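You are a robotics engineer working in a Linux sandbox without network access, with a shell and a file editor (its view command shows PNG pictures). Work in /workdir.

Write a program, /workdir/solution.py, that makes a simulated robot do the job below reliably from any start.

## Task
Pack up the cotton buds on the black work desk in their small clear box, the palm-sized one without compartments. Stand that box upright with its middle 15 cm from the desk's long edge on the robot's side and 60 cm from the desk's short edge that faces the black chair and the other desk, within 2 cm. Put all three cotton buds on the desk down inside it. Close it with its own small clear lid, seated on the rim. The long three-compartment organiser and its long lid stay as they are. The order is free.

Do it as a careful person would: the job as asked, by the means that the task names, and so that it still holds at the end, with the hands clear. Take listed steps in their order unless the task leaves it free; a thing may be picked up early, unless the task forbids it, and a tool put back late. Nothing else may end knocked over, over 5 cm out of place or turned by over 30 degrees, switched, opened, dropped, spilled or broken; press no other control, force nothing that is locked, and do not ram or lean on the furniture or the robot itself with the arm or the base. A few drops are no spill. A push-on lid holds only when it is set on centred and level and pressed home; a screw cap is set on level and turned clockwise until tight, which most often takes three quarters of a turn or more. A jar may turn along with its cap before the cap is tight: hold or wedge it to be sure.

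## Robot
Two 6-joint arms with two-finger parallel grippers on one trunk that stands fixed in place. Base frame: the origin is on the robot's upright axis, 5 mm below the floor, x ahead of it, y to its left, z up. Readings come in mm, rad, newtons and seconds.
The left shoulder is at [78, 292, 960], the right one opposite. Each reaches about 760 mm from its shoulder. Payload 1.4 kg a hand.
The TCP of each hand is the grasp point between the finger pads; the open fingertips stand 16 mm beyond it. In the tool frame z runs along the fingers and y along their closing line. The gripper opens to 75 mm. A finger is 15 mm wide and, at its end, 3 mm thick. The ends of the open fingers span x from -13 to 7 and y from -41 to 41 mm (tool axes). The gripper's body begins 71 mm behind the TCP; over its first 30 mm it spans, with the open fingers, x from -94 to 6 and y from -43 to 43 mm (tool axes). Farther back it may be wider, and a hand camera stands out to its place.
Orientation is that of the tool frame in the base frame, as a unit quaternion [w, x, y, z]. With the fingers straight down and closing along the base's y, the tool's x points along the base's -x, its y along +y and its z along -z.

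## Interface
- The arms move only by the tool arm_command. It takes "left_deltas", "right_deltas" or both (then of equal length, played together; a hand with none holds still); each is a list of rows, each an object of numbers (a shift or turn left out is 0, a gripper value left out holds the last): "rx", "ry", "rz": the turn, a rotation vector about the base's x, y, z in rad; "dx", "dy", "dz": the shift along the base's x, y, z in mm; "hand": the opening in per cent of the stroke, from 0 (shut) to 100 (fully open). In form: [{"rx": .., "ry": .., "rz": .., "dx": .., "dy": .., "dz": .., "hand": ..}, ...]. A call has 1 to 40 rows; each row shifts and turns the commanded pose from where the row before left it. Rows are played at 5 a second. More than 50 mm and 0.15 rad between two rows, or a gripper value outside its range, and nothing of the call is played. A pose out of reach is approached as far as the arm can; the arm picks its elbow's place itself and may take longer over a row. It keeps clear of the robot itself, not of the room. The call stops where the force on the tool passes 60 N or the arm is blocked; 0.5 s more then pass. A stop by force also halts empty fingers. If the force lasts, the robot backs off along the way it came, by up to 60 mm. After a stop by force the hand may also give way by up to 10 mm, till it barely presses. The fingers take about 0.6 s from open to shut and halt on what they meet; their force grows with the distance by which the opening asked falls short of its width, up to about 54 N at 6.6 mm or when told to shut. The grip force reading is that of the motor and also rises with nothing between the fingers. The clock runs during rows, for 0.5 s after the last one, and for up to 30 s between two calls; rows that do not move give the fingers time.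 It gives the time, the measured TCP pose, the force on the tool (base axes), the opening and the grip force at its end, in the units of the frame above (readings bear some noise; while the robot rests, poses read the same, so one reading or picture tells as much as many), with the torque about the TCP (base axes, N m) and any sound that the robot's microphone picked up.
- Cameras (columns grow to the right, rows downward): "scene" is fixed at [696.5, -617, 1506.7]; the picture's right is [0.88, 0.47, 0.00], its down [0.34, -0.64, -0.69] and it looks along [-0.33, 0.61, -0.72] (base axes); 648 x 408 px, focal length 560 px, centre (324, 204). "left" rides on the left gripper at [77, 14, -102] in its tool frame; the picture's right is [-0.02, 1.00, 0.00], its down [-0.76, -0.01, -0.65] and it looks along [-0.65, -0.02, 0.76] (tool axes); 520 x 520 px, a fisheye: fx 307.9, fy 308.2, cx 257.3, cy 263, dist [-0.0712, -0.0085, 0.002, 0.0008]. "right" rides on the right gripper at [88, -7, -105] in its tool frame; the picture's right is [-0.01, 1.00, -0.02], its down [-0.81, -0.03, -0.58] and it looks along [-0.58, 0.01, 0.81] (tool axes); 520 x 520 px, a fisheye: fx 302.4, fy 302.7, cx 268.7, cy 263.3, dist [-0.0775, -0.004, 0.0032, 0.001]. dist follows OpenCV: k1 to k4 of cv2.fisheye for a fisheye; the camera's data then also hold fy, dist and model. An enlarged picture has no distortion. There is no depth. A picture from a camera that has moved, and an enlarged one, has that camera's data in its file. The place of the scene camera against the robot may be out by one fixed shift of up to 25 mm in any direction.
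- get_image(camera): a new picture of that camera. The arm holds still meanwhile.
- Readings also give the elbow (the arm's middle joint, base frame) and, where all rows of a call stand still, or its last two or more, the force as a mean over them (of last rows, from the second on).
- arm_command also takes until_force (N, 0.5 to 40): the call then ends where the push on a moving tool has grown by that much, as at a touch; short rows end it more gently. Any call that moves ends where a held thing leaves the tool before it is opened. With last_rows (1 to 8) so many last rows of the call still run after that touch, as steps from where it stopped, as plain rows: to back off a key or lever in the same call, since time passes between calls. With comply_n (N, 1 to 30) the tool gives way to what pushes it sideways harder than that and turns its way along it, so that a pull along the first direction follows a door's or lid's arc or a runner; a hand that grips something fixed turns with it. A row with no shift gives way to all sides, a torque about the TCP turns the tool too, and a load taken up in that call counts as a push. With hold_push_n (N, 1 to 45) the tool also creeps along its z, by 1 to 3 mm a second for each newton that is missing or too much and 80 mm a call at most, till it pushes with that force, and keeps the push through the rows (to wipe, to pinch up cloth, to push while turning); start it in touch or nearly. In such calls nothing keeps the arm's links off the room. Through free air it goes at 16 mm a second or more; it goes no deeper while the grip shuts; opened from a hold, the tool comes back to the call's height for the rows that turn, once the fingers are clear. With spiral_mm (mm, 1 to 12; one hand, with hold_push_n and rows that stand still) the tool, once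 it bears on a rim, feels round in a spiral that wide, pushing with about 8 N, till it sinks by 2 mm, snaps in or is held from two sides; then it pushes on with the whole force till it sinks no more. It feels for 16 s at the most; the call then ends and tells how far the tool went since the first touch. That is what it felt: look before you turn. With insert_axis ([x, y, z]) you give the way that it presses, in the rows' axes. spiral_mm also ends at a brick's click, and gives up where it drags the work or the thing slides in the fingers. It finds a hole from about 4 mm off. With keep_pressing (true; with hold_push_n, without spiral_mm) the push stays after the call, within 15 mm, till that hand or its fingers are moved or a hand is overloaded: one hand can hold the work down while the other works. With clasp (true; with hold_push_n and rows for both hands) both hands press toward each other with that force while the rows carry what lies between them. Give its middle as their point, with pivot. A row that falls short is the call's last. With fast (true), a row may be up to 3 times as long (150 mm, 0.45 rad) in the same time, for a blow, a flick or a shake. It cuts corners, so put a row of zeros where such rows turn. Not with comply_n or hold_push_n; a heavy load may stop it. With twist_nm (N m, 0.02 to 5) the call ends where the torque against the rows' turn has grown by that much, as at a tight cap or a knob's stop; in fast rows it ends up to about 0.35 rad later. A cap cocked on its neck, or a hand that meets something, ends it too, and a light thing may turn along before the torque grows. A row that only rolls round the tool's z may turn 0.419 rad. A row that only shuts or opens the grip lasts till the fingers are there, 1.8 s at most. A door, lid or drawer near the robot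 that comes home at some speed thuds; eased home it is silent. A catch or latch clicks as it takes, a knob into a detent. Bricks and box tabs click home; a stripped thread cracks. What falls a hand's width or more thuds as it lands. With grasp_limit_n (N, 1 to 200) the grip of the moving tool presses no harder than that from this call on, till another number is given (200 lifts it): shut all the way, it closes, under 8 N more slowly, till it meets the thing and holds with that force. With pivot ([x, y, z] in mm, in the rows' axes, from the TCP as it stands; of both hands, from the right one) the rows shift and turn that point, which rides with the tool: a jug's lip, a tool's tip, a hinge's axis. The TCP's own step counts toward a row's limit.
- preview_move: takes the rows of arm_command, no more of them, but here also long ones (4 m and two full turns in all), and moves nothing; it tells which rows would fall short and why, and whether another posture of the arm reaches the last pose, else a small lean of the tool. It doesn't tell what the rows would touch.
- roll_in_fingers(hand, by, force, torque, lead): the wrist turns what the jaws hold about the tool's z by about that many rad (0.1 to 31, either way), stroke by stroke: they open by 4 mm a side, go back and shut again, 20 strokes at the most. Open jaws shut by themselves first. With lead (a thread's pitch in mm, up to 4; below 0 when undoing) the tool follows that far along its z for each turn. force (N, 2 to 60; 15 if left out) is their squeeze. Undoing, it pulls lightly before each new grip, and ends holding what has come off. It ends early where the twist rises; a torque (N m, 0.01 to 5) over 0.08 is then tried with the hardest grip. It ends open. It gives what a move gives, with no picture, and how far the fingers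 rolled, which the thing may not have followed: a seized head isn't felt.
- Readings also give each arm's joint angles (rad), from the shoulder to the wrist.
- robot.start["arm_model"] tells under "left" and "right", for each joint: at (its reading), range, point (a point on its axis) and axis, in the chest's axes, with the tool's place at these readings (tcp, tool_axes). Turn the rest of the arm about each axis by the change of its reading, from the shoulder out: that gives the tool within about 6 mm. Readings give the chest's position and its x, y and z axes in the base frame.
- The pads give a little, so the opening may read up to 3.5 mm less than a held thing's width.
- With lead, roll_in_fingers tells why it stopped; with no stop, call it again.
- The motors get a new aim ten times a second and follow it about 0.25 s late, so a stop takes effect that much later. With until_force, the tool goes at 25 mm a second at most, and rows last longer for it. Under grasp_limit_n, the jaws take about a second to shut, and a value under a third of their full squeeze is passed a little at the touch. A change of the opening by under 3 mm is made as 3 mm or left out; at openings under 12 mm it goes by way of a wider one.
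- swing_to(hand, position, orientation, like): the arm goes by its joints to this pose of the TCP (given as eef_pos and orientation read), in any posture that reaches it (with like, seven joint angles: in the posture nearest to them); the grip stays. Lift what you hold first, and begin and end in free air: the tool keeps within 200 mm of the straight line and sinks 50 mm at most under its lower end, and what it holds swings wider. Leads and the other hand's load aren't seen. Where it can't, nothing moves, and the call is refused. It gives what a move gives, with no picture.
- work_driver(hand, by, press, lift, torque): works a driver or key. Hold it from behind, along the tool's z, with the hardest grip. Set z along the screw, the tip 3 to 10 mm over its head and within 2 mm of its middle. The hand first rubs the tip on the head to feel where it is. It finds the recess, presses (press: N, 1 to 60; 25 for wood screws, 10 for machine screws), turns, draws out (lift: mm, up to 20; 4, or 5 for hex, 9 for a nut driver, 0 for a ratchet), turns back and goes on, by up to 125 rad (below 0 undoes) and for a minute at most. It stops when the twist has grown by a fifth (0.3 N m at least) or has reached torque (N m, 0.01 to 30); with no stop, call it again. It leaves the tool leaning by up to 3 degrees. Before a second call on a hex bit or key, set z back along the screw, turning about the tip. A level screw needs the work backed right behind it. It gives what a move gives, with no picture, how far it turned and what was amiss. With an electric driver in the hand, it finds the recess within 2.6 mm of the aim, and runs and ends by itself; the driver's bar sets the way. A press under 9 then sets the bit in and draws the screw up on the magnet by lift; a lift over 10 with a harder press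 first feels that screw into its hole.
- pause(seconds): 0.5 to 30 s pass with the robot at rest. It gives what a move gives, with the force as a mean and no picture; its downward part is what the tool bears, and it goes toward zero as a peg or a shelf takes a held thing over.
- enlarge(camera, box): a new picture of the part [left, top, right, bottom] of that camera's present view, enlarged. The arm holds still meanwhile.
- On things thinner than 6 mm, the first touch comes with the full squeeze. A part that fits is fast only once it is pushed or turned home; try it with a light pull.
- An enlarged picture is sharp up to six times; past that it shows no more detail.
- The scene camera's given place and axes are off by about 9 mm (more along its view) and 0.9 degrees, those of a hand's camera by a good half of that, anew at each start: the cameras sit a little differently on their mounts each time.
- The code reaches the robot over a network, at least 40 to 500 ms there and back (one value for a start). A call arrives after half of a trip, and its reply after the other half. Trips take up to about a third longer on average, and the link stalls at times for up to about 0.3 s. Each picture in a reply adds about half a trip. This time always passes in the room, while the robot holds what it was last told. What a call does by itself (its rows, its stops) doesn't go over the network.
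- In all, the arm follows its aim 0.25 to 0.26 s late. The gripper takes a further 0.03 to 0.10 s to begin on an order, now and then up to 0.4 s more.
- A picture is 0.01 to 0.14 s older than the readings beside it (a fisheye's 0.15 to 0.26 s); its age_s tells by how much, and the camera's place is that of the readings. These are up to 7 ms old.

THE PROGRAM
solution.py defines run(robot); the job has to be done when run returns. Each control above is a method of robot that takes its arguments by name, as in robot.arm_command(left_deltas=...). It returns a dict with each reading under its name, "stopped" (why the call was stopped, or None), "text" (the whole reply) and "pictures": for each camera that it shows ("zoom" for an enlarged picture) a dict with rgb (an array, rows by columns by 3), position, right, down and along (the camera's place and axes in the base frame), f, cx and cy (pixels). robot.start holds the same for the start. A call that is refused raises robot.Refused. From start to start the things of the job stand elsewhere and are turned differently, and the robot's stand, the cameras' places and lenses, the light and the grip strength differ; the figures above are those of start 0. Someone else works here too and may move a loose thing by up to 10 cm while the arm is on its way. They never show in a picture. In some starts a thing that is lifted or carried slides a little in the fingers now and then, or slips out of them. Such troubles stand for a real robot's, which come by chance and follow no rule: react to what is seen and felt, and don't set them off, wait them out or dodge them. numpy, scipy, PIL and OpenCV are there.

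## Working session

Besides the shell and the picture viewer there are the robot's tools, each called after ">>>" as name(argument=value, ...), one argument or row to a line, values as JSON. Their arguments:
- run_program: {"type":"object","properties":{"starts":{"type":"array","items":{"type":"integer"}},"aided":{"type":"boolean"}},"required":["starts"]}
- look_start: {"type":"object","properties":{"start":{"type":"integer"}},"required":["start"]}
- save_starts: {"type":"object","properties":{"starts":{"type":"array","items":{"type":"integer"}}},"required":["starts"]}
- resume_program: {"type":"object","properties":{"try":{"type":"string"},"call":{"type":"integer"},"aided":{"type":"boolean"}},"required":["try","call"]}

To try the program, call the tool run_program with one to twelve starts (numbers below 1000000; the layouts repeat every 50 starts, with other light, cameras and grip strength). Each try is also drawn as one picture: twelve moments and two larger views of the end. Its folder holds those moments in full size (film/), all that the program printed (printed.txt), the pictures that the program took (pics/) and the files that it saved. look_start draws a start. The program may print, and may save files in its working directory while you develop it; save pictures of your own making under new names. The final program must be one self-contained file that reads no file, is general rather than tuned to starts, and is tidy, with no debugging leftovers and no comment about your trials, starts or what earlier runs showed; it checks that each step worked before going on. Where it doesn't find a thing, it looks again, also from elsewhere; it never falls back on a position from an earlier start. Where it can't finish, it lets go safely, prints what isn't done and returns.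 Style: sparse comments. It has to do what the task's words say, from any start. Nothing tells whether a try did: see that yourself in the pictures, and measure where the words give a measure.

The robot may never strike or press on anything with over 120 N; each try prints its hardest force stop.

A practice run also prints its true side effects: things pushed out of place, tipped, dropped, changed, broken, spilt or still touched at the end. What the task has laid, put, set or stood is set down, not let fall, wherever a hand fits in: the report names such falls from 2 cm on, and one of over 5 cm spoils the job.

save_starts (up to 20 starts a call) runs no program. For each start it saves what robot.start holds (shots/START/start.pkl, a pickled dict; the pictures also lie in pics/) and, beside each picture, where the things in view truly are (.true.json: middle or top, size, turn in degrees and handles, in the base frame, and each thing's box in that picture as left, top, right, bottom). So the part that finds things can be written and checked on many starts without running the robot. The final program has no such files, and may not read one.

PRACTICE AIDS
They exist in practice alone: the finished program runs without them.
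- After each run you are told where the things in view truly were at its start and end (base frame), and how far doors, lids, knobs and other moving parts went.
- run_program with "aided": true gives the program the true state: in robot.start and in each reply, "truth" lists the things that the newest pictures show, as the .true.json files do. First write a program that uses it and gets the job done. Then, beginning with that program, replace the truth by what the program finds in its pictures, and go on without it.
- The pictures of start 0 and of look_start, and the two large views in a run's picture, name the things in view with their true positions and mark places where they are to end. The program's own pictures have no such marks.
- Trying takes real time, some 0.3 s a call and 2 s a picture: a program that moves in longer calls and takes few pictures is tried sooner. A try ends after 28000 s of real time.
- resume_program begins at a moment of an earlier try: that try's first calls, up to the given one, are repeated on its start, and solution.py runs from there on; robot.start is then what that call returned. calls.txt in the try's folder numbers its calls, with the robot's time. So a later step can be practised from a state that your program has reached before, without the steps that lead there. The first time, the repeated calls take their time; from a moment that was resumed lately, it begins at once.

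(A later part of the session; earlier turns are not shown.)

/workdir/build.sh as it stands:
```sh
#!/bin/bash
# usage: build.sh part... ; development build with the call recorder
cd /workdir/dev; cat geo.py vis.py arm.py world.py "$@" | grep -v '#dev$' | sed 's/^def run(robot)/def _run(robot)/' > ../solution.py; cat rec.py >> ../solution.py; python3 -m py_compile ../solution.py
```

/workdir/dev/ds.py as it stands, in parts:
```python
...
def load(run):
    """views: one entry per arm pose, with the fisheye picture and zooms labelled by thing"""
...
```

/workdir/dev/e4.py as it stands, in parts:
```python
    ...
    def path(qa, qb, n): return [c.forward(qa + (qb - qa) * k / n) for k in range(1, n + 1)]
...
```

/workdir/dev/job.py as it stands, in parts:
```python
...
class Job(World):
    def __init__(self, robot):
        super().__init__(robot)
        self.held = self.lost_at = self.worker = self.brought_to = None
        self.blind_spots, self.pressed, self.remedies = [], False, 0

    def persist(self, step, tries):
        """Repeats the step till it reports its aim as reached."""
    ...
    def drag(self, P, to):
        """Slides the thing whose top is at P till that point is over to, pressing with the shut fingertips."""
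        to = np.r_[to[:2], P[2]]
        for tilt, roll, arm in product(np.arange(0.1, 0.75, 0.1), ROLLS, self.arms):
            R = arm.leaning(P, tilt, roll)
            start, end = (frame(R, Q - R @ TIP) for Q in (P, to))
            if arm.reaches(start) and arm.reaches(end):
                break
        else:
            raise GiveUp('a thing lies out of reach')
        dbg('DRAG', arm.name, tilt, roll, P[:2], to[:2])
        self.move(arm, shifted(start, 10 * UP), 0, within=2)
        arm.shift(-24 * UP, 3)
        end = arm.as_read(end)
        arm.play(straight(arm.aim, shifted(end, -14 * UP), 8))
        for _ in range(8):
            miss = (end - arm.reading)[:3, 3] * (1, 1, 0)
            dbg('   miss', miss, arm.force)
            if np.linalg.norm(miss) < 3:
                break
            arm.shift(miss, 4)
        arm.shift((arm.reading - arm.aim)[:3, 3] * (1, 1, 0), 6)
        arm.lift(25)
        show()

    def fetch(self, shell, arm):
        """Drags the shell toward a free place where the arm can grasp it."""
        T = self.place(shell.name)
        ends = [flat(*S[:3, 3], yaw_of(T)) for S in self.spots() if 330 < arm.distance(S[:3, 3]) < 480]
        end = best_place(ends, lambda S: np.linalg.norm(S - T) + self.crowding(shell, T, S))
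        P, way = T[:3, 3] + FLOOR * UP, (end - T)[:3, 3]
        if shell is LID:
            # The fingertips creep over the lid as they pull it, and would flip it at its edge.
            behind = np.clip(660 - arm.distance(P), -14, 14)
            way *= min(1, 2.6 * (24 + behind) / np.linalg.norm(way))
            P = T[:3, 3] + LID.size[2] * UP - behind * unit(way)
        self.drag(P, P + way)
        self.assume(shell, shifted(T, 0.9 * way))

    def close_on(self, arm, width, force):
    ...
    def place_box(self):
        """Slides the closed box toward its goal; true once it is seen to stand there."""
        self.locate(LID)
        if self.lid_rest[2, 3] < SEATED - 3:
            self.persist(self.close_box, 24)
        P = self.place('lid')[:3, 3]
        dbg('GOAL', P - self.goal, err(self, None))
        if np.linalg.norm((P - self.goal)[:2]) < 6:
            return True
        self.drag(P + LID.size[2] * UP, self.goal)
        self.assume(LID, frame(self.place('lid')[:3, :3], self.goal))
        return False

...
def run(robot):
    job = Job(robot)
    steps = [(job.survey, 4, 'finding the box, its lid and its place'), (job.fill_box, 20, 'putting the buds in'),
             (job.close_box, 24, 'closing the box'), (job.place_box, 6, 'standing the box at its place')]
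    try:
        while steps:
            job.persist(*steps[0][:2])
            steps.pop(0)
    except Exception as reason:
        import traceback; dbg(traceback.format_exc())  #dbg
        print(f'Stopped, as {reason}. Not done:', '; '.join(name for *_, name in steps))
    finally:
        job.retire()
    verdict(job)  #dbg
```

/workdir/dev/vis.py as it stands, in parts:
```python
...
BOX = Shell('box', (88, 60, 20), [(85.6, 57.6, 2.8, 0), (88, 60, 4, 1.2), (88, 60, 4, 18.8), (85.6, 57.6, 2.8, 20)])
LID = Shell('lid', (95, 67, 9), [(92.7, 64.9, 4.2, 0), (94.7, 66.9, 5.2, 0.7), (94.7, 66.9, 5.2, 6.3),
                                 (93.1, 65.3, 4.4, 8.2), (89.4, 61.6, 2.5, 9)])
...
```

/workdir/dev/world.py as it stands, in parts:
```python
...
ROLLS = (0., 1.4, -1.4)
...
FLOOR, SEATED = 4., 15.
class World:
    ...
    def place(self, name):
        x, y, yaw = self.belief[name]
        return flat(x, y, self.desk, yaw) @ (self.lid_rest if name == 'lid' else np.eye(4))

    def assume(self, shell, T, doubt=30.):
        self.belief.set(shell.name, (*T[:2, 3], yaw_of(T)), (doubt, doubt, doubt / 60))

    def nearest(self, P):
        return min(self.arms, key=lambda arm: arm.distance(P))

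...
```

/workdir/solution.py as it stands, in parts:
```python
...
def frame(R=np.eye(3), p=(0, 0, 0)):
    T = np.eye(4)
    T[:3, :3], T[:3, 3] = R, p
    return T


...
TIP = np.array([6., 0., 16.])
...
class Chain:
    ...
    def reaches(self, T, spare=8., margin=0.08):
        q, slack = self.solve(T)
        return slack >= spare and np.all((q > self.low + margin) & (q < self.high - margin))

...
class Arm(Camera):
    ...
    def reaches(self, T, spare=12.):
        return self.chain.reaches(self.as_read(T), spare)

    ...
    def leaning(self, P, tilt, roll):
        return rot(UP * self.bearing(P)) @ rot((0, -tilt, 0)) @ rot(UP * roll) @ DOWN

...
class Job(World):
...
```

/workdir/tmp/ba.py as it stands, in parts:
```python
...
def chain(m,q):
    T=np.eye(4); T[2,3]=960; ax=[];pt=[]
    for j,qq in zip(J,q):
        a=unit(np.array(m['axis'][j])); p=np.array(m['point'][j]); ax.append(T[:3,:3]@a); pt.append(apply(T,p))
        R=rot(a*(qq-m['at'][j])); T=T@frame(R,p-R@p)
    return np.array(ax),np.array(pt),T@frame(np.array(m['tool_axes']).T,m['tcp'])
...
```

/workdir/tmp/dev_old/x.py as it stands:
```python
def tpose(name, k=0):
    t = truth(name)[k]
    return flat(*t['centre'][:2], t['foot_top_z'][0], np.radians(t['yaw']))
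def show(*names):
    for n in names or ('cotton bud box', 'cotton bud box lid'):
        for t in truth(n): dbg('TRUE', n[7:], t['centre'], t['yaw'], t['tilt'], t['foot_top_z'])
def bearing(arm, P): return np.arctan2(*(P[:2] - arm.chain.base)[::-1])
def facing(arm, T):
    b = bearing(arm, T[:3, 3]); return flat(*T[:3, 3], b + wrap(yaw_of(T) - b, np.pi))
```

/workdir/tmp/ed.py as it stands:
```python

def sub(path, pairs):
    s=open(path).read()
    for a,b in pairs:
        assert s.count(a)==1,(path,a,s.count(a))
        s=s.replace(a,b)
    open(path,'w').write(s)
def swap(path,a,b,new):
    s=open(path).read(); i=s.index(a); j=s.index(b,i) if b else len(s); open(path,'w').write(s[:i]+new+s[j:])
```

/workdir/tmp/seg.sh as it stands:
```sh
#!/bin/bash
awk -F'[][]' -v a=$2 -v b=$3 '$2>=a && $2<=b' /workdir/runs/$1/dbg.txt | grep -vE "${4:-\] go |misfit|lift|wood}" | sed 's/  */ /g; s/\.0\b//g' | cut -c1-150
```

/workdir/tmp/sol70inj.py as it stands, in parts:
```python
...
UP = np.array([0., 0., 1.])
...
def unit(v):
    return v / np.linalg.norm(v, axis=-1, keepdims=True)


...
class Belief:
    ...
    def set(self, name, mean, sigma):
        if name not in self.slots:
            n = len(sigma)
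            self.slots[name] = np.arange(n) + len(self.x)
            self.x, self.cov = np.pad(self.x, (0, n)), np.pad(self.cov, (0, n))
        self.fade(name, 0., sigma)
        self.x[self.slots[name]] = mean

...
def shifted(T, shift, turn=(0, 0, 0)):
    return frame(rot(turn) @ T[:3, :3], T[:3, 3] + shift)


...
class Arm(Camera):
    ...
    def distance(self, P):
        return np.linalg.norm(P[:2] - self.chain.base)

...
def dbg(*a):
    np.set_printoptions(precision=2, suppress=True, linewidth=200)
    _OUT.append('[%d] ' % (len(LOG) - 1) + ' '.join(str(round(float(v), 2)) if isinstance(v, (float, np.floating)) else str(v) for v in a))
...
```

View /workdir/runs/072_start308/film.png

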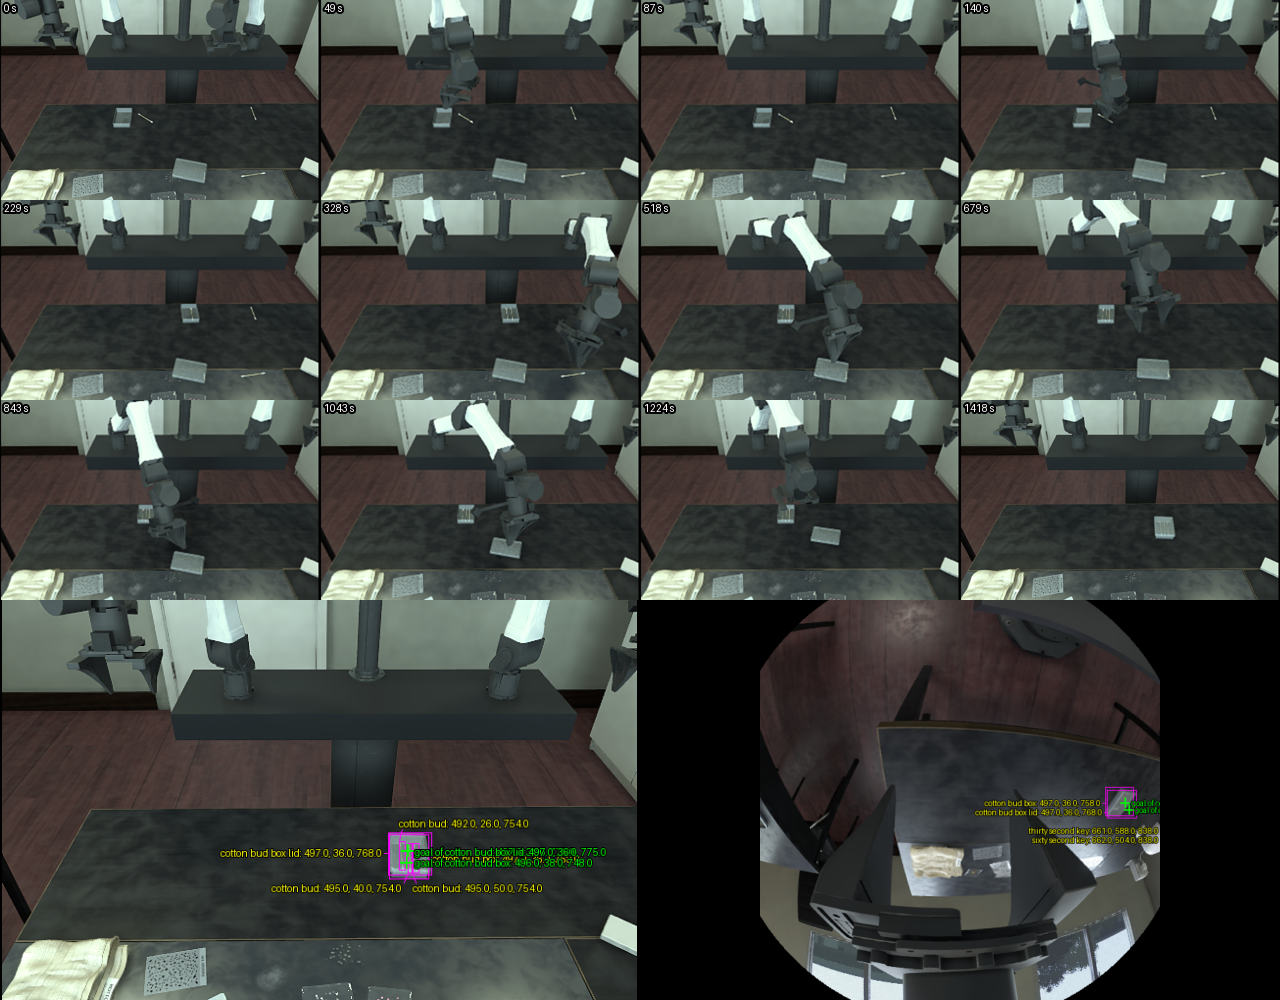

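```bash
cd /workdir && cat > tmp/dr3.py <<'E'
import re,glob,numpy as np
R=[]
for d in sorted(glob.glob('runs/0[3-9]*')):
    try: t=open(d+'/dbg.txt').read()
    except: continue
    G=[np.array(g.split(),float)[:2] for g in re.findall(r'GOAL \[(.*?)\]',t)]
    if len(G)>1:
        u=G[0]/np.linalg.norm(G[0]); R.append((round(float(G[1]@u)),round(np.linalg.norm(G[0])),len(G),d[5:]))
R.sort(); print(len(R),len({r[3][4:] for r in R}),R[:4],R[-12:])
E
python3 tmp/dr3.py; bash tmp/seg.sh runs/072_start308 183 206 'cotton|PACKED|TRUE bud \[' | cut -c1-160
```

```text
105 97 [(-8, 198, 4, '038_start21'), (-8, 228, 3, '072_start309'), (-8, 254, 3, '065_start213'), (-8, 287, 3, '072_start327')] [(2, 93, 2, '067_start221'), (2, 98, 2, '062_start126'), (2, 160, 3, '036_start2'), (2, 165, 2, '066_start201'), (2, 190, 3, '062_start127'), (3, 40, 2, '052_start112'), (3, 87, 2, '052_start75'), (3, 89, 2, '065_start212'), (3, 96, 2, '058_start121'), (4, 38, 2, '035_start1'), (4, 133, 3, '065_start202'), (5, 59, 2, '070_start218')]awk: fatal: cannot open file `/workdir/runs/runs/072_start308/dbg.txt' for reading: No such file or directory
```

```bash
cd /workdir && cat dev/rec.py | head -50; cat > tmp/rk.py <<'E'
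import sys,pickle,glob; sys.path.insert(0,'/workdir')
from solution import *
class R: start=pickle.load(open(sorted(glob.glob('shots/*/start.pkl'))[0],'rb'))
j=Job(R); a=j.right
for roll in (0,1.0,1.4,1.9):
    o=[]
    for tilt in np.arange(.1,1.15,.1):
        best=0
        for d in range(450,800,2):
            P=np.r_[a.chain.base+(d,0),750]; Rm=a.leaning(P,tilt,roll)
            if a.reaches(frame(Rm,P-Rm@TIP)): best=d
        low=min((Rm@(np.array(c)-TIP))[2] for c in product((-94,6),(-43,43),[-71]))
        o.append('%.1f:%d/%d'%(tilt,best,low))
    print(roll,*o)
E
python3 tmp/rk.py; bash tmp/seg.sh 072_start308 183 206 'cotton|PACKED|TRUE bud \[' | cut -c1-160;  bash tmp/seg.sh 072_start328 100 220 'cotton|PACKED|TRUE bud \[' | grep -E "DRAG|see.*lid|TRUE bud box lid"
```

```text
import pickle as _pickle, os as _os
LOG = []
_OUT = []
VIEWS = []
def dbg(*a):
    np.set_printoptions(precision=2, suppress=True, linewidth=200)
    _OUT.append('[%d] ' % (len(LOG) - 1) + ' '.join(str(round(float(v), 2)) if isinstance(v, (float, np.floating)) else str(v) for v in a))
class EndOfLog(BaseException): pass
class Rec:
    def __init__(s, robot, old=()):
        s.r = robot; s.old = old; s.start = old[0][2] if old else robot.start
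        s.Refused = robot.Refused if robot else RuntimeError; LOG.append(('start', {}, s.start))
    def __getattr__(s, n):
        def f(**k):
            if len(LOG) < len(s.old):
                m, _, out = s.old[len(LOG)]
                if m != n: dbg('REPLAY DIFFERS', n, m); raise EndOfLog
            elif s.r is None: raise EndOfLog
            else: out = getattr(s.r, n)(**k)
            LOG.append((n, k, out))
            if out.get('stopped'): dbg('STOP', out['stopped'])
            if 'out of reach' in out['text']: dbg('REACH', [l for l in out['text'].split('\n') if 'out of reach' in l][0][:260])
            return out
        return f
def truth(name):
    for n, k, r in LOG[::-1]:
        t = [t for t in r.get('truth', []) if t['name'] == name]
        if t: return t
    return []
def offline(name):
    del LOG[:], _OUT[:], VIEWS[:]
    try: _run(Rec(None, _pickle.load(open('/workdir/runs/%s/log.pkl' % name, 'rb'))))
    except EndOfLog: pass
    return _OUT
def run(robot):
    old = ()
    if robot.start['t'] > 0.5:
        name, call = open('/workdir/resume.txt').read().split()
        old = _pickle.load(open('/workdir/runs/%s/log.pkl' % name, 'rb'))[:int(call) + 1]
    try: _run(Rec(robot, old))
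    finally:
        _pickle.dump(LOG, open('log.pkl', 'wb')); _pickle.dump(dict(VIEWS), open('views.pkl', 'wb')); open('dbg.txt', 'w').write('\n'.join(_OUT) + '\n')
0 0.1:496/86 0.2:522/85 0.3:548/83 0.4:574/80 0.5:600/76 0.6:626/71 0.7:650/66 0.8:672/60 0.9:692/54 1.0:712/47 1.1:726/39
1.0 0.1:518/82 0.2:544/78 0.3:570/72 0.4:596/66 0.5:620/59 0.6:644/51 0.7:666/43 0.8:686/34 0.9:704/25 1.0:720/16 1.1:734/7
1.4 0.1:536/82 0.2:562/76 0.3:588/70 0.4:612/63 0.5:636/56 0.6:658/47 0.7:680/39 0.8:698/30 0.9:714/20 1.0:728/11 1.1:738/1
1.9 0.1:560/79 0.2:586/70 0.3:612/61 0.4:636/51 0.5:658/41 0.6:680/30 0.7:698/19 0.8:714/8 0.9:728/-3 1.0:738/-14 1.1:746/-25
[183] wood 0.21 -0.15 0.99
[183] wood 0.2 -0.16 1
[183] wood 0.2 -0.16 0.99
[183] TRUE bud box [421, -166, 758] 0 0 [748, 768]
[183] DRAG right 0.6 1.4 [659.49 -22.26] [619.52 -22.79]
[184] go [ 2.53 -0.95 -2.23] 2.79
[185] go [-0.87 0.55 -2.93] 1.36
[187] miss [-20.21 -2.08 -0. ] [3.9 0.7 0.8]
[188] miss [-1.11 -0.68 -0. ] [4.7 2.2 0.9]
[190] lift 25 [-7.38 -0.36 16.1 ] [0.25 4.14 0.27]
[190] TRUE bud box [421, -166, 758] 0 0 [748, 768]
[190] TRUE bud box lid [661, -23, 753] -104 0 [748, 757]
[191] go [0.31 0.41 2.73] 0.97
[192] fit 0.56 0.6
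[192] fit 0.3 0.27
[192] fit 0 0.19
[192] see right lid 0.6 [29.74 0.24] [-0.19 0.72 0.21]
[192] misfit 1.18 err [ 0.67 0.66 -0.63 0.79]
[193] go [-1.98 -0.97 -1.49] 2.27
[194] fit 0.99 0.9
[194] fit 0.37 0.25
[194] fit 0 0.9
[194] see right box 0.9 [-0.18 -0.14] [-0.13 -0.3 0.09]
[194] misfit 0.37 err [-2.41 -0.04 -0.64 0.34]
[195] wood 0.21 -0.15 0.99
[195] wood 0.2 -0.15 1
[195] wood 0.2 -0.16 0.99
[195] TRUE bud box [421, -166, 758] 0 0 [748, 768]
[195] DRAG right 0.6 1.4 [658.98 -22.36] [603.66 -23.06]
[196] go [ 1.22 -0.11 -4.22] 1.82
[198] miss [-22.61 -1.93 -0. ] [-1. -1.4 3.2]
[199] miss [ 4.19 -2.23 0. ] [5.1 4.2 1.5]
[200] miss [ 3.29 -0.63 0. ] [1. 0.1 1.3]
[201] miss [4.29 0.67 0. ] [-2.8 -2.7 2.5]
[202] miss [4.19 0.97 0. ] [-5.9 -2.9 3.4]
[203] miss [3.79 0.97 0. ] [-6.7 -2.7 3.8]
[204] miss [ 1.89 -0.53 0. ] [-6.8 -4.1 4.4]
[206] lift 25 [-3.89 -1.54 14.7 ] [0.19 2.76 0.14]
[206] TRUE bud box [421, -166, 758] 0 0 [748, 768]
[206] TRUE bud box lid [609, -13, 781] -102 107 [748, 815]
[148] see right lid 0.61 [-2.52 -0.04] [ 0.8 0.59 -0.49]
[163] TRUE bud box lid [689, -65, 764] -83 0 [759, 768]
[167] see right lid 0.64 [-1.26 -1. ] [ 0.79 0.58 -0.26]
[170] DRAG right 0.6 1.4 [678.29 -65.47] [647.02 -62.03]
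[177] TRUE bud box lid [689, -65, 764] -83 0 [759, 768]
[179] see right lid 0.57 [ 7.33 -2.7 ] [ 0.5 0.5 -0.68]
[182] DRAG right 0.6 1.4 [676.72 -67.38] [595.11 -57.61]
[189] TRUE bud box lid [668, -65, 764] -82 0 [759, 768]
[191] see right lid 0.66 [7.72 0.52] [-0.38 0.18 0.4 ]
[194] DRAG right 0.4 1.4 [617.36 -58.7 ] [519.15 -47.92]
[202] TRUE bud box lid [605, -56, 764] -82 0 [759, 768]
[204] see right lid 0.79 [ 1.9 -2.05] [0.08 0.44 0.12]
[209] see right lid 0.81 [-0.83 1.14] [-0.6 -0.3 -0.38]
```

```bash
cd /workdir && cp dev/job.py dev/job72.py && cat > tmp/e.py <<'E'
import sys; sys.path.insert(0,'tmp')
from ed import *
sub('dev/job.py',[
('''        self.blind_spots, self.pressed, self.remedies = [], False, 0
''','''        self.blind_spots, self.pressed, self.remedies = [], False, 0
        self.last_pull, self.skids = None, False
'''),
("product(np.arange(0.1, 0.75, 0.1), ROLLS, self.arms)","product(np.arange(0.1, 0.95, 0.1), ROLLS, self.arms)"),
('''    def fetch(self, shell, arm):
''','''    def slide_lid(self, way, covers):
        """Slides the lid, with the box if it covers it, along the way or a part of it. The fingertips creep over
        the light lid as they pull it, and would flip it at its edge. Once they skid, they push it from behind."""
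        T, length, ahead = self.place('lid'), np.linalg.norm(way[:2]), unit(way * (1, 1, 0))
        P, arm = T[:3, 3], self.nearest(T[:3, 3])
        if self.last_pull:
            self.skids |= np.linalg.norm(P - self.last_pull[0]) < 0.35 * self.last_pull[1] - 3
        behind = 12 + 1 / np.max(abs(ahead @ T[:3, :2]) / LID.size[:2] * 2)
        if self.skids and arm.distance(P - behind * ahead) < 705:
            length, P = min(length, 60), np.r_[P[:2], self.desk] - behind * ahead
            self.drag(P, P + (length + 6) * ahead)
        else:
            behind = 0 if covers else np.clip(660 - arm.distance(P), -14, 14)
            length = length if covers else min(length, (24 + behind) * (2.6 if self.last_pull and not self.skids else 1))
            self.last_pull, P = (P, length), P + LID.size[2] * UP - behind * ahead
            self.drag(P, P + length * ahead)
        self.assume(LID, shifted(T, (1 if covers else 0.85) * length * ahead))

    def fetch(self, shell, arm):
'''),
('''        P, way = T[:3, 3] + FLOOR * UP, (end - T)[:3, 3]
        if shell is LID:
            # The fingertips creep over the lid as they pull it, and would flip it at its edge.
            behind = np.clip(660 - arm.distance(P), -14, 14)
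            way *= min(1, 2.6 * (24 + behind) / np.linalg.norm(way))
            P = T[:3, 3] + LID.size[2] * UP - behind * unit(way)
        self.drag(P, P + way)
        self.assume(shell, shifted(T, 0.9 * way))
''','''        if shell is LID:
            self.slide_lid((end - T)[:3, 3], False)
        else:
            self.drag(T[:3, 3] + FLOOR * UP, end[:3, 3])
            self.assume(BOX, end)
'''),
('''        if np.linalg.norm((P - self.goal)[:2]) < 6:
            return True
        self.drag(P + LID.size[2] * UP, self.goal)
        self.assume(LID, frame(self.place('lid')[:3, :3], self.goal))
''','''        if np.linalg.norm((P - self.goal)[:2]) < (9 if self.skids else 6):
            return True
        self.slide_lid(self.goal - P, True)
'''),
("(job.place_box, 6,","(job.place_box, 16,"),
])
E
python3 tmp/e.py && ./build.sh x.py job.py && echo "072_start308 160" > resume.txt; sed -n 158,163p runs/072_start308/calls.txt | cut -c1-100
```

```text
158 444.0 s arm_command
159 444.3 s enlarge
160 445.9 s enlarge
161 452.6 s arm_command
162 455.4 s arm_command
163 457.3 s arm_command
```

>>> resume_program(
  try="072_start308",
  call=160,
  aided=true,
)

```text
start 308: the program ran to its end; ended at 1324 s after 302 calls; force stops 0; side effects: none; picture: runs/073_start308/film.png
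truly, at the start (base frame, mm): cotton bud box middle [441.0, -249.0, 758.0], turned 0.0 degrees; work desk top [706.0, 50.0, 748.0], turned -89.0 degrees; cotton bud middle [407.0, 234.0, 750.0], turned -3.0 degrees; cotton bud middle [435.0, -169.0, 750.0], turned -131.0 degrees; cotton bud middle [684.0, 153.0, 750.0], turned -81.0 degrees; cotton bud box lid middle [670.0, -28.0, 753.0], turned -104.0 degrees
truly, at the end (base frame, mm): cotton bud box middle [495.0, 42.0, 758.0], turned 34.0 degrees; work desk top [706.0, 50.0, 748.0], turned -89.0 degrees; cotton bud middle [505.0, 20.0, 754.0], turned 34.0 degrees; cotton bud middle [487.0, 47.0, 754.0], turned -148.0 degrees; cotton bud middle [499.0, 28.0, 754.0], turned 26.0 degrees; cotton bud box lid middle [495.0, 43.0, 768.0], turned -146.0 degrees; sixty second key middle [662.0, 504.0, 838.0], slid to -0.0 (shut 0.0, open 2.0); thirty second key middle [661.0, 588.0, 838.0], slid to -0.0 (shut 0.0, open 2.0)
truly, parts that move: sixty second key slides from 0 (shut) to 2 (open) mm: -0 at the start, -0 to -0 on the way, -0 at the end; thirty second key slides from 0 (shut) to 2 (open) mm: -0 at the start, -0 to -0 on the way, -0 at the end
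VERDICT goal [-1.  6.] buds 3 lid [ 0.  1. 10.] 0 setbacks 0 sets 1 presses 1
```

```bash
cd /workdir && bash tmp/seg.sh 073_start308 160 470 'cotton|PACKED|TRUE bud \[' | grep -E "DRAG|see.*lid|TRUE bud box lid|GOAL|SETB|STOP|miss " | cut -c1-120 | awk '/miss /{n++; next} {if(n) printf("(%d miss) ",n); n=0; print}'
```

```text
[160] DRAG right 0.6 1.4 [661.92 -27.31] [647.13 -27.17]
(3 miss) [169] TRUE bud box lid [669, -28, 753] -104 0 [748, 757]
[171] see right lid 0.61 [12.72 0.07] [ 0.11 0.71 -0.19]
[174] DRAG right 0.6 1.4 [661.84 -27.11] [647.2 -26.98]
(3 miss) [184] TRUE bud box lid [669, -28, 753] -104 0 [748, 757]
[186] see right lid 0.61 [12.74 -0.41] [ 0.23 0.59 -0.12]
[189] DRAG right 0.6 1.4 [661.98 -27.39] [647.41 -27.24]
(2 miss) [196] TRUE bud box lid [669, -28, 753] -104 0 [748, 757]
[198] see right lid 0.61 [11.14 0.1 ] [ 0.48 0.77 -0.07]
[201] DRAG right 0.6 1.4 [661.78 -27.22] [646.08 -27.06]
(2 miss) [212] TRUE bud box lid [668, -29, 753] -104 0 [748, 757]
[214] see right lid 0.6 [13.07 -0.38] [0.15 0.83 0. ]
[217] DRAG right 0.6 1.4 [661.83 -27.38] [645.78 -27.21]
(3 miss) [225] TRUE bud box lid [668, -29, 753] -104 0 [748, 757]
[227] see right lid 0.59 [13.67 -0.67] [ 0.3 0.44 -0.26]
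[230] DRAG right 0.6 1.4 [662.04 -27.94] [645.53 -27.73]
(3 miss) [239] TRUE bud box lid [667, -29, 753] -104 0 [748, 757]
[241] see right lid 0.6 [13. -0.08] [-0.55 0.78 -0.16]
[244] DRAG right 0.6 1.4 [661.96 -27.99] [644.38 -27.76]
(2 miss) [251] TRUE bud box lid [666, -29, 753] -104 0 [748, 757]
[253] see right lid 0.59 [14.08 -0.5 ] [ 0.36 0.58 -0.22]
[256] DRAG right 0.6 1.4 [661.92 -28.13] [643.4 -27.87]
(2 miss) [267] TRUE bud box lid [665, -29, 753] -104 0 [748, 757]
[269] see right lid 0.59 [14.75 -0.33] [-0.11 0.71 -0.16]
[272] DRAG right 0.6 1.4 [661.91 -28.32] [642.41 -28.03]
(2 miss) [278] TRUE bud box lid [665, -29, 753] -104 0 [748, 757]
[280] see right lid 0.6 [16.67 -0.01] [ 0.1 0.65 -0.21]
[283] DRAG right 0.6 1.4 [661.81 -28.13] [642.21 -27.86]
(2 miss) [290] TRUE bud box lid [664, -29, 753] -104 0 [748, 757]
[292] see right lid 0.58 [15.14 -0.11] [ 0.14 0.64 -0.17]
[295] DRAG right 0.6 1.4 [661.67 -28.16] [640.55 -27.86]
(2 miss) [302] TRUE bud box lid [662, -29, 753] -104 0 [748, 757]
[304] see right lid 0.59 [16.11 -0.46] [-0.05 0.81 0.03]
[307] DRAG right 0.9 1.4 [708.92 -28.97] [642.92 -27.99]
(2 miss) [314] TRUE bud box lid [598, -31, 753] -100 0 [748, 757]
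[316] see right lid 0.81 [-15.62 -2.79] [1. 0.11 0.4 ]
[319] DRAG right 0.6 1.4 [642.33 -31.66] [576.37 -29.43]
(2 miss) [326] TRUE bud box lid [537, -34, 753] -93 0 [748, 757]
[328] see right lid 0.85 [-10.61 -5.15] [-0.32 0.24 0.38]
[331] DRAG right 0.3 1.4 [580.46 -37.41] [514.71 -31.62]
(3 miss) [338] TRUE bud box lid [477, -37, 753] -80 0 [748, 757]
[340] see right lid 0.86 [-9.15 -7.58] [ 0.65 0.07 -0.06]
[345] see right lid 0.85 [-1.28 0.3 ] [-0.85 0.01 -0.6 ]
[365] see right lid 0.67 [-5.3 0.91] [19.06 -6.1 -2.8 ]
[367] see right lid 0.63 [ 0.22 -0. ] [19.01 -6.13 -2.93]
[369] see right lid 0.59 [-0.04 0.24] [19.59 -5.95 -3.06]
[371] see right lid 0.58 [-1.96 -0.92] [ 21.94 -13.78 -10.79]
[378] see right lid 0.82 [-6.9 5.96] [21.17 -3.34 -3.13]
[380] see right lid 0.78 [0.02 0.12] [20.83 -3.42 -3.5 ]
[382] see right lid 0.66 [2.99 0.11] [24.35 -5.32 -2.82]
[384] see right lid 0.7 [-2.73 0.46] [20.71 5.51 -3.59]
[391] see right lid 0.86 [-2.5 1.38] [15.52 -0.25 -1.16]
[398] see right lid 0.86 [-0.53 -0.19] [14.36 -0.21 -0.03]
[400] see right lid 0.82 [ 0.04 -0.05] [14.79 -0.2 -0.03]
[402] see right lid 0.87 [0.24 0.39] [15.24 -0.26 -0.17]
[404] see right lid 0.81 [-0.3 -0.53] [15.12 0.1 -0.15]
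[406] see right lid 0.86 [-0.06 -0.21] [14.33 -0.28 -0.13]
[406] GOAL [ -47.01 -195.1 14.33] [-3.8 0.24]
[406] DRAG right 0.1 0 [ 434.45 -203.93] [ 449.92 -139.77]
(6 miss) [416] TRUE bud box lid [445, -101, 768] -164 0 [763, 772]
[418] see right lid 0.85 [-15.89 -0.23] [14.35 -0.09 0.07]
[418] GOAL [ -48.85 -137. 14.35] [-3.8 0.24]
[418] DRAG right 0.1 0 [ 425.66 -150.64] [447.82 -88.47]
(7 miss) [430] TRUE bud box lid [446, -47, 768] -156 0 [763, 772]
[432] see right lid 0.74 [-21.19 2.59] [14.74 0.25 0.13]
[432] GOAL [-49.89 -77.89 14.74] [-3.8 0.24]
[432] DRAG right 0.1 0 [405.02 -99.88] [440.61 -44.3 ]
(8 miss) [446] TRUE bud box lid [458, 7, 768] -152 0 [763, 772]
[449] see left lid 0.9 [-21.49 5.34] [15.23 0.35 0.3 ]
[449] GOAL [-39.02 -22.02 15.23] [-3.8 0.24]
[449] DRAG left 0.1 0 [401.41 -14.79] [445.65 10.18]
(4 miss) [458] TRUE bud box lid [495, 43, 768] -146 0 [763, 772]
[460] see left lid 0.83 [1.2 7.56] [15.15 -0.14 0.36]
[460] GOAL [ 1.2 7.56 15.15] [-3.8 0.24]
```

```bash
cd /workdir && cat > tmp/e.py <<'E'
import sys; sys.path.insert(0,'tmp')
from ed import *
sub('dev/job.py',[
("product(np.arange(0.1, 0.95, 0.1), ROLLS, self.arms)","product(np.r_[0.1:0.95:0.1, 0.96], ROLLS, self.arms)"),
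('''        behind = 12 + 1 / np.max(abs(ahead @ T[:3, :2]) / LID.size[:2] * 2)
        if self.skids and arm.distance(P - behind * ahead) < 705:
            length, P = min(length, 60), np.r_[P[:2], self.desk] - behind * ahead
''','''        edge = 0.5 / np.max(abs(ahead @ T[:3, :2]) / LID.size[:2])
        spare = 712 - arm.distance(P - edge * ahead)
        if self.skids and spare > 1:
            length, P = min(length, 60), np.r_[P[:2], self.desk] - (edge + min(spare, 12)) * ahead
'''),
])
E
python3 tmp/e.py; cat > dev/e32.py <<'E'


_init32 = Job.__init__
def _i32(self, robot):
    _init32(self, robot); self.skids = True
Job.__init__ = _i32
E
./build.sh x.py job.py e32.py; rm resume.txt
```

```text
(no output)
```

>>> run_program(
  starts=[308,325,378,352,371,326],
  aided=true,
)

```text
start 308: the program ran to its end; ended at 839 s after 301 calls; force stops 0; side effects: none; picture: runs/074_start308/film.png
truly, at the start (base frame, mm): cotton bud box middle [441.0, -249.0, 758.0], turned 0.0 degrees; work desk top [706.0, 50.0, 748.0], turned -89.0 degrees; cotton bud middle [407.0, 234.0, 750.0], turned -3.0 degrees; cotton bud middle [435.0, -169.0, 750.0], turned -131.0 degrees; cotton bud middle [684.0, 153.0, 750.0], turned -81.0 degrees; cotton bud box lid middle [670.0, -28.0, 753.0], turned -104.0 degrees
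truly, at the end (base frame, mm): cotton bud box middle [500.0, 35.0, 758.0], turned 35.0 degrees; work desk top [706.0, 50.0, 748.0], turned -89.0 degrees; cotton bud middle [511.0, 15.0, 754.0], turned 32.0 degrees; cotton bud middle [495.0, 37.0, 754.0], turned -146.0 degrees; cotton bud middle [505.0, 24.0, 754.0], turned 32.0 degrees; cotton bud box lid middle [500.0, 36.0, 768.0], turned -145.0 degrees; sixty second key middle [662.0, 504.0, 838.0], slid to -0.0 (shut 0.0, open 2.0); thirty second key middle [661.0, 588.0, 838.0], slid to -0.0 (shut 0.0, open 2.0)
truly, parts that move: sixty second key slides from 0 (shut) to 2 (open) mm: -0 at the start, -0 to -0 on the way, -0 at the end; thirty second key slides from 0 (shut) to 2 (open) mm: -0 at the start, -0 to -0 on the way, -0 at the end
VERDICT goal [ 4. -1.] buds 3 lid [ 0.  1. 10.] 0 setbacks 0 sets 1 presses 1

start 325: the program ran to its end; ended at 1273 s after 499 calls; force stops 0; side effects: none; picture: runs/074_start325/film.png
truly, at the start (base frame, mm): cotton bud box middle [502.0, -128.0, 756.0], turned 1.0 degrees; work desk top [727.0, 146.0, 746.0], turned -87.0 degrees; cotton bud middle [378.0, 334.0, 748.0], turned -91.0 degrees; cotton bud middle [430.0, 154.0, 748.0], turned 67.0 degrees; cotton bud middle [645.0, 189.0, 748.0], turned 137.0 degrees; cotton bud box lid middle [704.0, 41.0, 750.0], turned 129.0 degrees; practice tile middle [631.0, 431.0, 751.0], turned -52.0 degrees
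truly, at the end (base frame, mm): cotton bud box middle [435.0, 222.0, 756.0], turned 3.0 degrees; work desk top [727.0, 146.0, 746.0], turned -87.0 degrees; cotton bud middle [434.0, 231.0, 752.0], turned -177.0 degrees; cotton bud middle [437.0, 198.0, 752.0], turned 3.0 degrees; cotton bud middle [433.0, 221.0, 752.0], turned -177.0 degrees; cotton bud box lid middle [694.0, 66.0, 750.0], turned 115.0 degrees; practice tile middle [631.0, 431.0, 751.0], turned -52.0 degrees; sixty second key middle [662.0, 598.0, 836.0], slid to -0.0 (shut 0.0, open 2.0)
truly, parts that move: sixty second key slides from 0 (shut) to 2 (open) mm: -0 at the start, -0 to -0 on the way, -0 at the end; thirty second key slides from 0 (shut) to 2 (open) mm: -0 at the start, -0 to -0 on the way, -0 at the end
Stopped, as it took too many tries. Not done: closing the box; standing the box at its place
VERDICT goal [-83.  97.] buds 3 lid [ 259. -156.   -6.] 0 setbacks 2 sets 0 presses 0

start 378: the program ran to its end; ended at 770 s after 314 calls; force stops 0; side effects: none; picture: runs/074_start378/film.png
truly, at the start (base frame, mm): cotton bud box middle [524.0, -59.0, 769.0], turned 2.0 degrees; work desk top [719.0, 25.0, 759.0], turned -92.0 degrees; cotton bud middle [463.0, 207.0, 761.0], turned 115.0 degrees; cotton bud middle [420.0, 58.0, 761.0], turned -23.0 degrees; cotton bud middle [644.0, 276.0, 761.0], turned -120.0 degrees; cotton bud box lid middle [689.0, -66.0, 764.0], turned -83.0 degrees
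truly, at the end (base frame, mm): cotton bud box middle [506.0, 18.0, 769.0], turned 16.0 degrees; work desk top [719.0, 25.0, 759.0], turned -92.0 degrees; cotton bud middle [505.0, 8.0, 765.0], turned -166.0 degrees; cotton bud middle [509.0, -6.0, 765.0], turned 16.0 degrees; cotton bud middle [507.0, -1.0, 765.0], turned -166.0 degrees; cotton bud box lid middle [506.0, 18.0, 779.0], turned -164.0 degrees; practice tile middle [650.0, 360.0, 764.0], turned 20.0 degrees; sixty second key middle [698.0, 480.0, 849.0], slid to -0.0 (shut 0.0, open 2.0)
truly, parts that move: sixty second key slides from 0 (shut) to 2 (open) mm: -0 at the start, -0 to -0 on the way, -0 at the end; thirty second key slides from 0 (shut) to 2 (open) mm: -0 at the start, -0 to -0 on the way, -0 at the end
VERDICT goal [-3. -4.] buds 3 lid [ 0.  0. 10.] 0 setbacks 0 sets 1 presses 1

start 352: the program ran to its end; ended at 976 s after 385 calls; force stops 0; side effects: none; picture: runs/074_start352/film.png
truly, at the start (base frame, mm): cotton bud box middle [471.0, -126.0, 762.0], turned -2.0 degrees; work desk top [710.0, -6.0, 752.0], turned -92.0 degrees; cotton bud middle [387.0, 225.0, 754.0], turned -58.0 degrees; cotton bud middle [397.0, 28.0, 754.0], turned 155.0 degrees; cotton bud middle [637.0, 214.0, 754.0], turned -149.0 degrees; cotton bud box lid middle [674.0, -108.0, 757.0], turned -126.0 degrees; practice tile middle [656.0, 317.0, 757.0], turned 23.0 degrees
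truly, at the end (base frame, mm): cotton bud box middle [500.0, 1.0, 762.0], turned -33.0 degrees; work desk top [710.0, -6.0, 752.0], turned -92.0 degrees; cotton bud middle [499.0, -5.0, 758.0], turned -24.0 degrees; cotton bud middle [506.0, 8.0, 758.0], turned 152.0 degrees; cotton bud middle [501.0, -1.0, 758.0], turned 155.0 degrees; cotton bud box lid middle [500.0, 1.0, 772.0], turned 147.0 degrees; sixty second key middle [688.0, 450.0, 842.0], slid to -0.0 (shut 0.0, open 2.0); thirty second key middle [692.0, 534.0, 842.0], slid to -0.0 (shut 0.0, open 2.0)
truly, parts that move: sixty second key slides from 0 (shut) to 2 (open) mm: -0 at the start, -0 to -0 on the way, -0 at the end; thirty second key slides from 0 (shut) to 2 (open) mm: -0 at the start, -0 to -0 on the way, -0 at the end
VERDICT goal [ 0. 10.] buds 3 lid [ 0.  0. 10.] 0 setbacks 0 sets 1 presses 1

start 371: the program ran to its end; ended at 1196 s after 453 calls; force stops 0; side effects: none; picture: runs/074_start371/film.png
truly, at the start (base frame, mm): cotton bud box middle [442.0, -271.0, 768.0], turned -5.0 degrees; work desk top [699.0, 34.0, 758.0], turned -93.0 degrees; cotton bud middle [409.0, 229.0, 760.0], turned 145.0 degrees; cotton bud middle [368.0, -177.0, 760.0], turned -118.0 degrees; cotton bud middle [576.0, 229.0, 760.0], turned 117.0 degrees; cotton bud box lid middle [631.0, 31.0, 762.0], turned -153.0 degrees; nail sticker sheet middle [689.0, -331.0, 758.0], its own corners [[664.0, -376.0, 758.0], [725.0, -367.0, 758.0], [714.0, -286.0, 758.0], [653.0, -295.0, 758.0]], 100% lying open
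truly, at the end (base frame, mm): cotton bud box middle [489.0, 37.0, 768.0], turned -43.0 degrees; work desk top [699.0, 34.0, 758.0], turned -93.0 degrees; cotton bud middle [494.0, 42.0, 764.0], turned 138.0 degrees; cotton bud middle [502.0, 50.0, 764.0], turned 137.0 degrees; cotton bud middle [498.0, 45.0, 764.0], turned 137.0 degrees; cotton bud box lid middle [489.0, 37.0, 777.0], turned 137.0 degrees; practice tile middle [639.0, 346.0, 763.0], turned -40.0 degrees
truly, parts that move: sixty second key slides from 0 (shut) to 2 (open) mm: -0 at the start, -0 to -0 on the way, -0 at the end; thirty second key slides from 0 (shut) to 2 (open) mm: -0 at the start, -0 to -0 on the way, -0 at the end
VERDICT goal [0. 2.] buds 3 lid [0. 0. 9.] 0 setbacks 2 sets 1 presses 1

start 326: the program ran to its end; ended at 976 s after 386 calls; force stops 0; side effects: none; picture: runs/074_start326/film.png
truly, at the start (base frame, mm): cotton bud box middle [455.0, -115.0, 756.0], turned 7.0 degrees; work desk top [733.0, 137.0, 746.0], turned -87.0 degrees; cotton bud middle [412.0, 125.0, 748.0], turned -49.0 degrees; cotton bud middle [424.0, 27.0, 748.0], turned 70.0 degrees; cotton bud middle [651.0, 297.0, 748.0], turned -64.0 degrees; cotton bud box lid middle [626.0, 28.0, 750.0], turned -115.0 degrees
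truly, at the end (base frame, mm): cotton bud box middle [524.0, 119.0, 756.0], turned 32.0 degrees; work desk top [733.0, 137.0, 746.0], turned -87.0 degrees; cotton bud middle [529.0, 118.0, 752.0], turned 55.0 degrees; cotton bud middle [515.0, 141.0, 752.0], turned 30.0 degrees; cotton bud middle [517.0, 136.0, 752.0], turned 29.0 degrees; cotton bud box lid middle [524.0, 119.0, 765.0], turned 32.0 degrees; sixty second key middle [671.0, 589.0, 836.0], slid to -0.0 (shut 0.0, open 2.0)
truly, parts that move: sixty second key slides from 0 (shut) to 2 (open) mm: -0 at the start, -0 to -0 on the way, -0 at the end; thirty second key slides from 0 (shut) to 2 (open) mm: -0 at the start, -0 to -0 on the way, -0 at the end
VERDICT goal [0. 3.] buds 3 lid [0. 0. 9.] 0 setbacks 3 sets 1 presses 1
```

```bash
cd /workdir && for r in 325 371 326 352; do echo == $r; grep -E "DRAG|GOAL|SETB|STOP|REACH" runs/074_start$r/dbg.txt | cut -c1-110 | sed -E 's/([0-9]+)\.[0-9]{2}/\1/g' | head -24; done
```

```text
== 325
[138] SETBACK the box was moved
[151] DRAG left 0.4 1.4 [659 205] [609 151]
[165] SETBACK a bud lay out of reach
[220] DRAG left 0.7 1.4 [690  43] [680  45]
[235] DRAG left 0.7 1.4 [696  48.6 ] [686  50]
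[246] DRAG left 0.7 1.4 [694  42.5 ] [684  44]
[259] DRAG left 0.7 1.4 [689  46] [679  48]
[272] DRAG left 0.7 1.4 [689  46] [679  48]
[284] DRAG left 0.7 1.4 [689  49] [679  50]
[295] DRAG left 0.7 1.4 [688  49] [678.9  51.2]
[308] DRAG left 0.7 1.4 [688  50] [679  51]
[320] DRAG left 0.7 1.4 [686  52] [677  53]
[332] DRAG left 0.7 1.4 [686  50] [676  51]
[343] DRAG left 0.7 1.4 [686  49] [676  50]
[355] DRAG left 0.7 1.4 [687  49] [677  50]
[366] DRAG left 0.7 1.4 [685  48] [675  50]
[379] DRAG left 0.7 1.4 [684  48] [674  50]
[391] DRAG left 0.7 1.4 [686  47] [676  49.2 ]
[402] DRAG left 0.7 1.4 [685  50] [675  51]
[413] DRAG left 0.6 1.4 [681.4   51] [671.5   52]
[425] DRAG left 0.6 1.4 [681.9   54] [671  55]
[438] DRAG left 0.6 1.4 [680  59] [670  60]
[450] DRAG left 0.6 1.4 [684  64] [674  65]
[463] DRAG left 0.6 1.4 [685  69] [675  70]
== 371
[165] DRAG left 0.9 1.4 [697  33] [631  34]
[176] DRAG left 0.6 1.4 [638  33.4 ] [572  35]
[187] DRAG left 0.4 1.4 [583  21] [518  29]
[247] GOAL [-35 105  14] [1 1.2 ]
[247] DRAG left 0.1 0.0 [439 187] [460 124]
[263] GOAL [-42  38  14] [1 1.2 ]
[263] DRAG left 0.1 0.0 [400 117] [447  74]
[272] GOAL [10 -5 15] [1 1.2 ]
[272] DRAG right 0.3 1.4 [554   3] [538  11]
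[287] GOAL [-35   5.7   14] [1 1.2 ]
[287] DRAG left 0.1 0.0 [394  51] [435  45]
[319] GOAL [88 26 15.  ] [1 1.2 ]
[319] DRAG left 0.6 1.4 [645.8  81.9] [582  63]
[330] GOAL [69.8   1 14.4 ] [1 1.2 ]
[330] DRAG left 0.5 1.4 [623  39] [557  37]
[338] GOAL [-19   7  16] [1 1.2 ]
[338] DRAG left 0.1 0.0 [416  66] [440  56]
[350] GOAL [15 -5 15.2 ] [1 1.2 ]
[350] DRAG right 0.3 1.4 [562   9] [541  17]
[357] SETBACK the hand did not get to its place
[360] GOAL [59  0 16] [1 1.2 ]
[360] DRAG left 0.5 1.4 [617  37] [551  36]
[369] GOAL [ 31 -19  15] [1 1.2 ]
[369] DRAG right 0.3 1.4 [573 -13] [536   8.6 ]
== 326
[122] SETBACK the bud is not in the fingers
[135] DRAG left 0.5 1.4 [676 309] [610 276.6 ]
[145] SETBACK a bud lay out of reach
[199] DRAG left 0.7 1.4 [675  18] [610  30]
[214] DRAG left 0.4 1.4 [604  36] [539  45.5 ]
[279] GOAL [-50  65  14] [-0  1]
[279] DRAG left 0.1 0.0 [440 224] [481 172]
[294] GOAL [-48   8  14] [-0  1]
[294] DRAG left 0.1 0.0 [416 136] [470 126]
[304] STOP stopped in row 7 (left hand): the arm was blocked (hand on something outside); the commanded pose i
[304] SETBACK stopped in row 7 (left hand): the arm was blocked (hand on something outside); the commanded pos
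[306] GOAL [-32   6  15] [-0  1]
[306] DRAG left 0.1 0.0 [431 135] [470 128]
[323] GOAL [69 21 14] [-0  1]
[323] DRAG left 0.4 1.4 [653 157] [590 138]
[332] GOAL [-16  -4  14] [-0  1]
[332] DRAG left 0.1 0.0 [448  96] [470 102]
[346] GOAL [21 11 14.4 ] [-0  1]
[346] DRAG left 0.2 1.4 [599 158] [572 144]
[356] GOAL [-17  -8  14] [-0  1]
[356] DRAG left 0.1 0.0 [452  83] [474  94]
[369] GOAL [11 15 14] [-0  1]
[369] DRAG left 0.1 1.4 [572 184] [557 164]
[384] GOAL [ 1  1 14] [-0  1]
== 352
[174] DRAG right 0.9 1.4 [721 -69] [ 670 -111]
[186] DRAG right 0.6 1.4 [ 670 -101] [ 621 -145]
[199] DRAG right 0.4 1.4 [ 630.6  -145] [ 579 -187.4 ]
[265] GOAL [ -42 -122   14] [0 4]
[265] DRAG right 0.1 0.0 [ 441 -171] [ 463.5  -108]
[280] GOAL [-22.6  -54  14] [0 4]
[280] DRAG right 0.1 1.4 [ 459.3  -101] [484 -41]
[295] GOAL [ 8.4  16 18] [0 4]
[295] DRAG left 0.1 1.4 [530.4   54] [519  32]
[313] GOAL [ -8 -24  13] [0 4]
[313] DRAG right 0.1 1.4 [477 -71] [487 -41]
[329] GOAL [12 26 16] [0 4]
[329] DRAG left 0.1 1.4 [531  64] [516  32]
[350] GOAL [ -5 -13  15.1 ] [0 4]
[350] DRAG right 0.1 1.4 [475 -58] [483 -40]
[365] GOAL [14  8 15] [0 4]
[365] DRAG left 0.3 1.4 [559  29] [539  18]
[383] GOAL [ 1 -0 14] [0 4]
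```

```bash
cd /workdir && cat > tmp/e.py <<'E'
import sys; sys.path.insert(0,'tmp')
from ed import *
s=open('dev/job.py').read()
a=s.index('    def slide_lid'); b=s.index('    def fetch(')
s=s[:a]+'''    def slide_lid(self, way, on_box):
        """Slides the lid, with the box if it is on that, along the way or a part of it. The fingertips creep over
        the light lid as they pull it, and would flip it at its edge. Once they skid, they push it from behind."""
        T, length, ahead = self.place('lid'), np.linalg.norm(way[:2]), unit(way * (1, 1, 0))
        P, arm, pull = T[:3, 3], self.nearest(T[:3, 3]), self.pulls.get(on_box)
        if pull and np.linalg.norm(P - pull[0]) < 0.35 * pull[1] - 4:
            self.skids.add(on_box)
        edge = 0.5 / np.max(abs(ahead @ T[:3, :2]) / LID.size[:2])
        room = min(12, 712 - arm.distance(P - edge * ahead))
        if on_box in self.skids and room > 1:
            length, start = min(length, 65), P - (edge + room) * ahead
        else:
            behind = 0 if on_box else np.clip(660 - arm.distance(P), -14, 14)
            if not on_box:
                length = min(length, (24 + behind) * (1 if room > 1 and not pull else 2.6))
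            self.pulls[on_box], start = (P, length), P + LID.size[2] * UP - behind * ahead
        self.drag(start, start + length * ahead)
        self.assume(LID, shifted(T, (1 if on_box else 0.85) * length * ahead))

'''+s[b:]
s=s.replace("self.last_pull, self.skids = None, False","self.pulls, self.skids = {}, set()")
open('dev/job.py','w').write(s)
E
python3 tmp/e.py; sed -i 's/self.skids = True/self.skids = {True, False}/' dev/e32.py; ./build.sh x.py job.py e32.py
```

```text
(no output)
```

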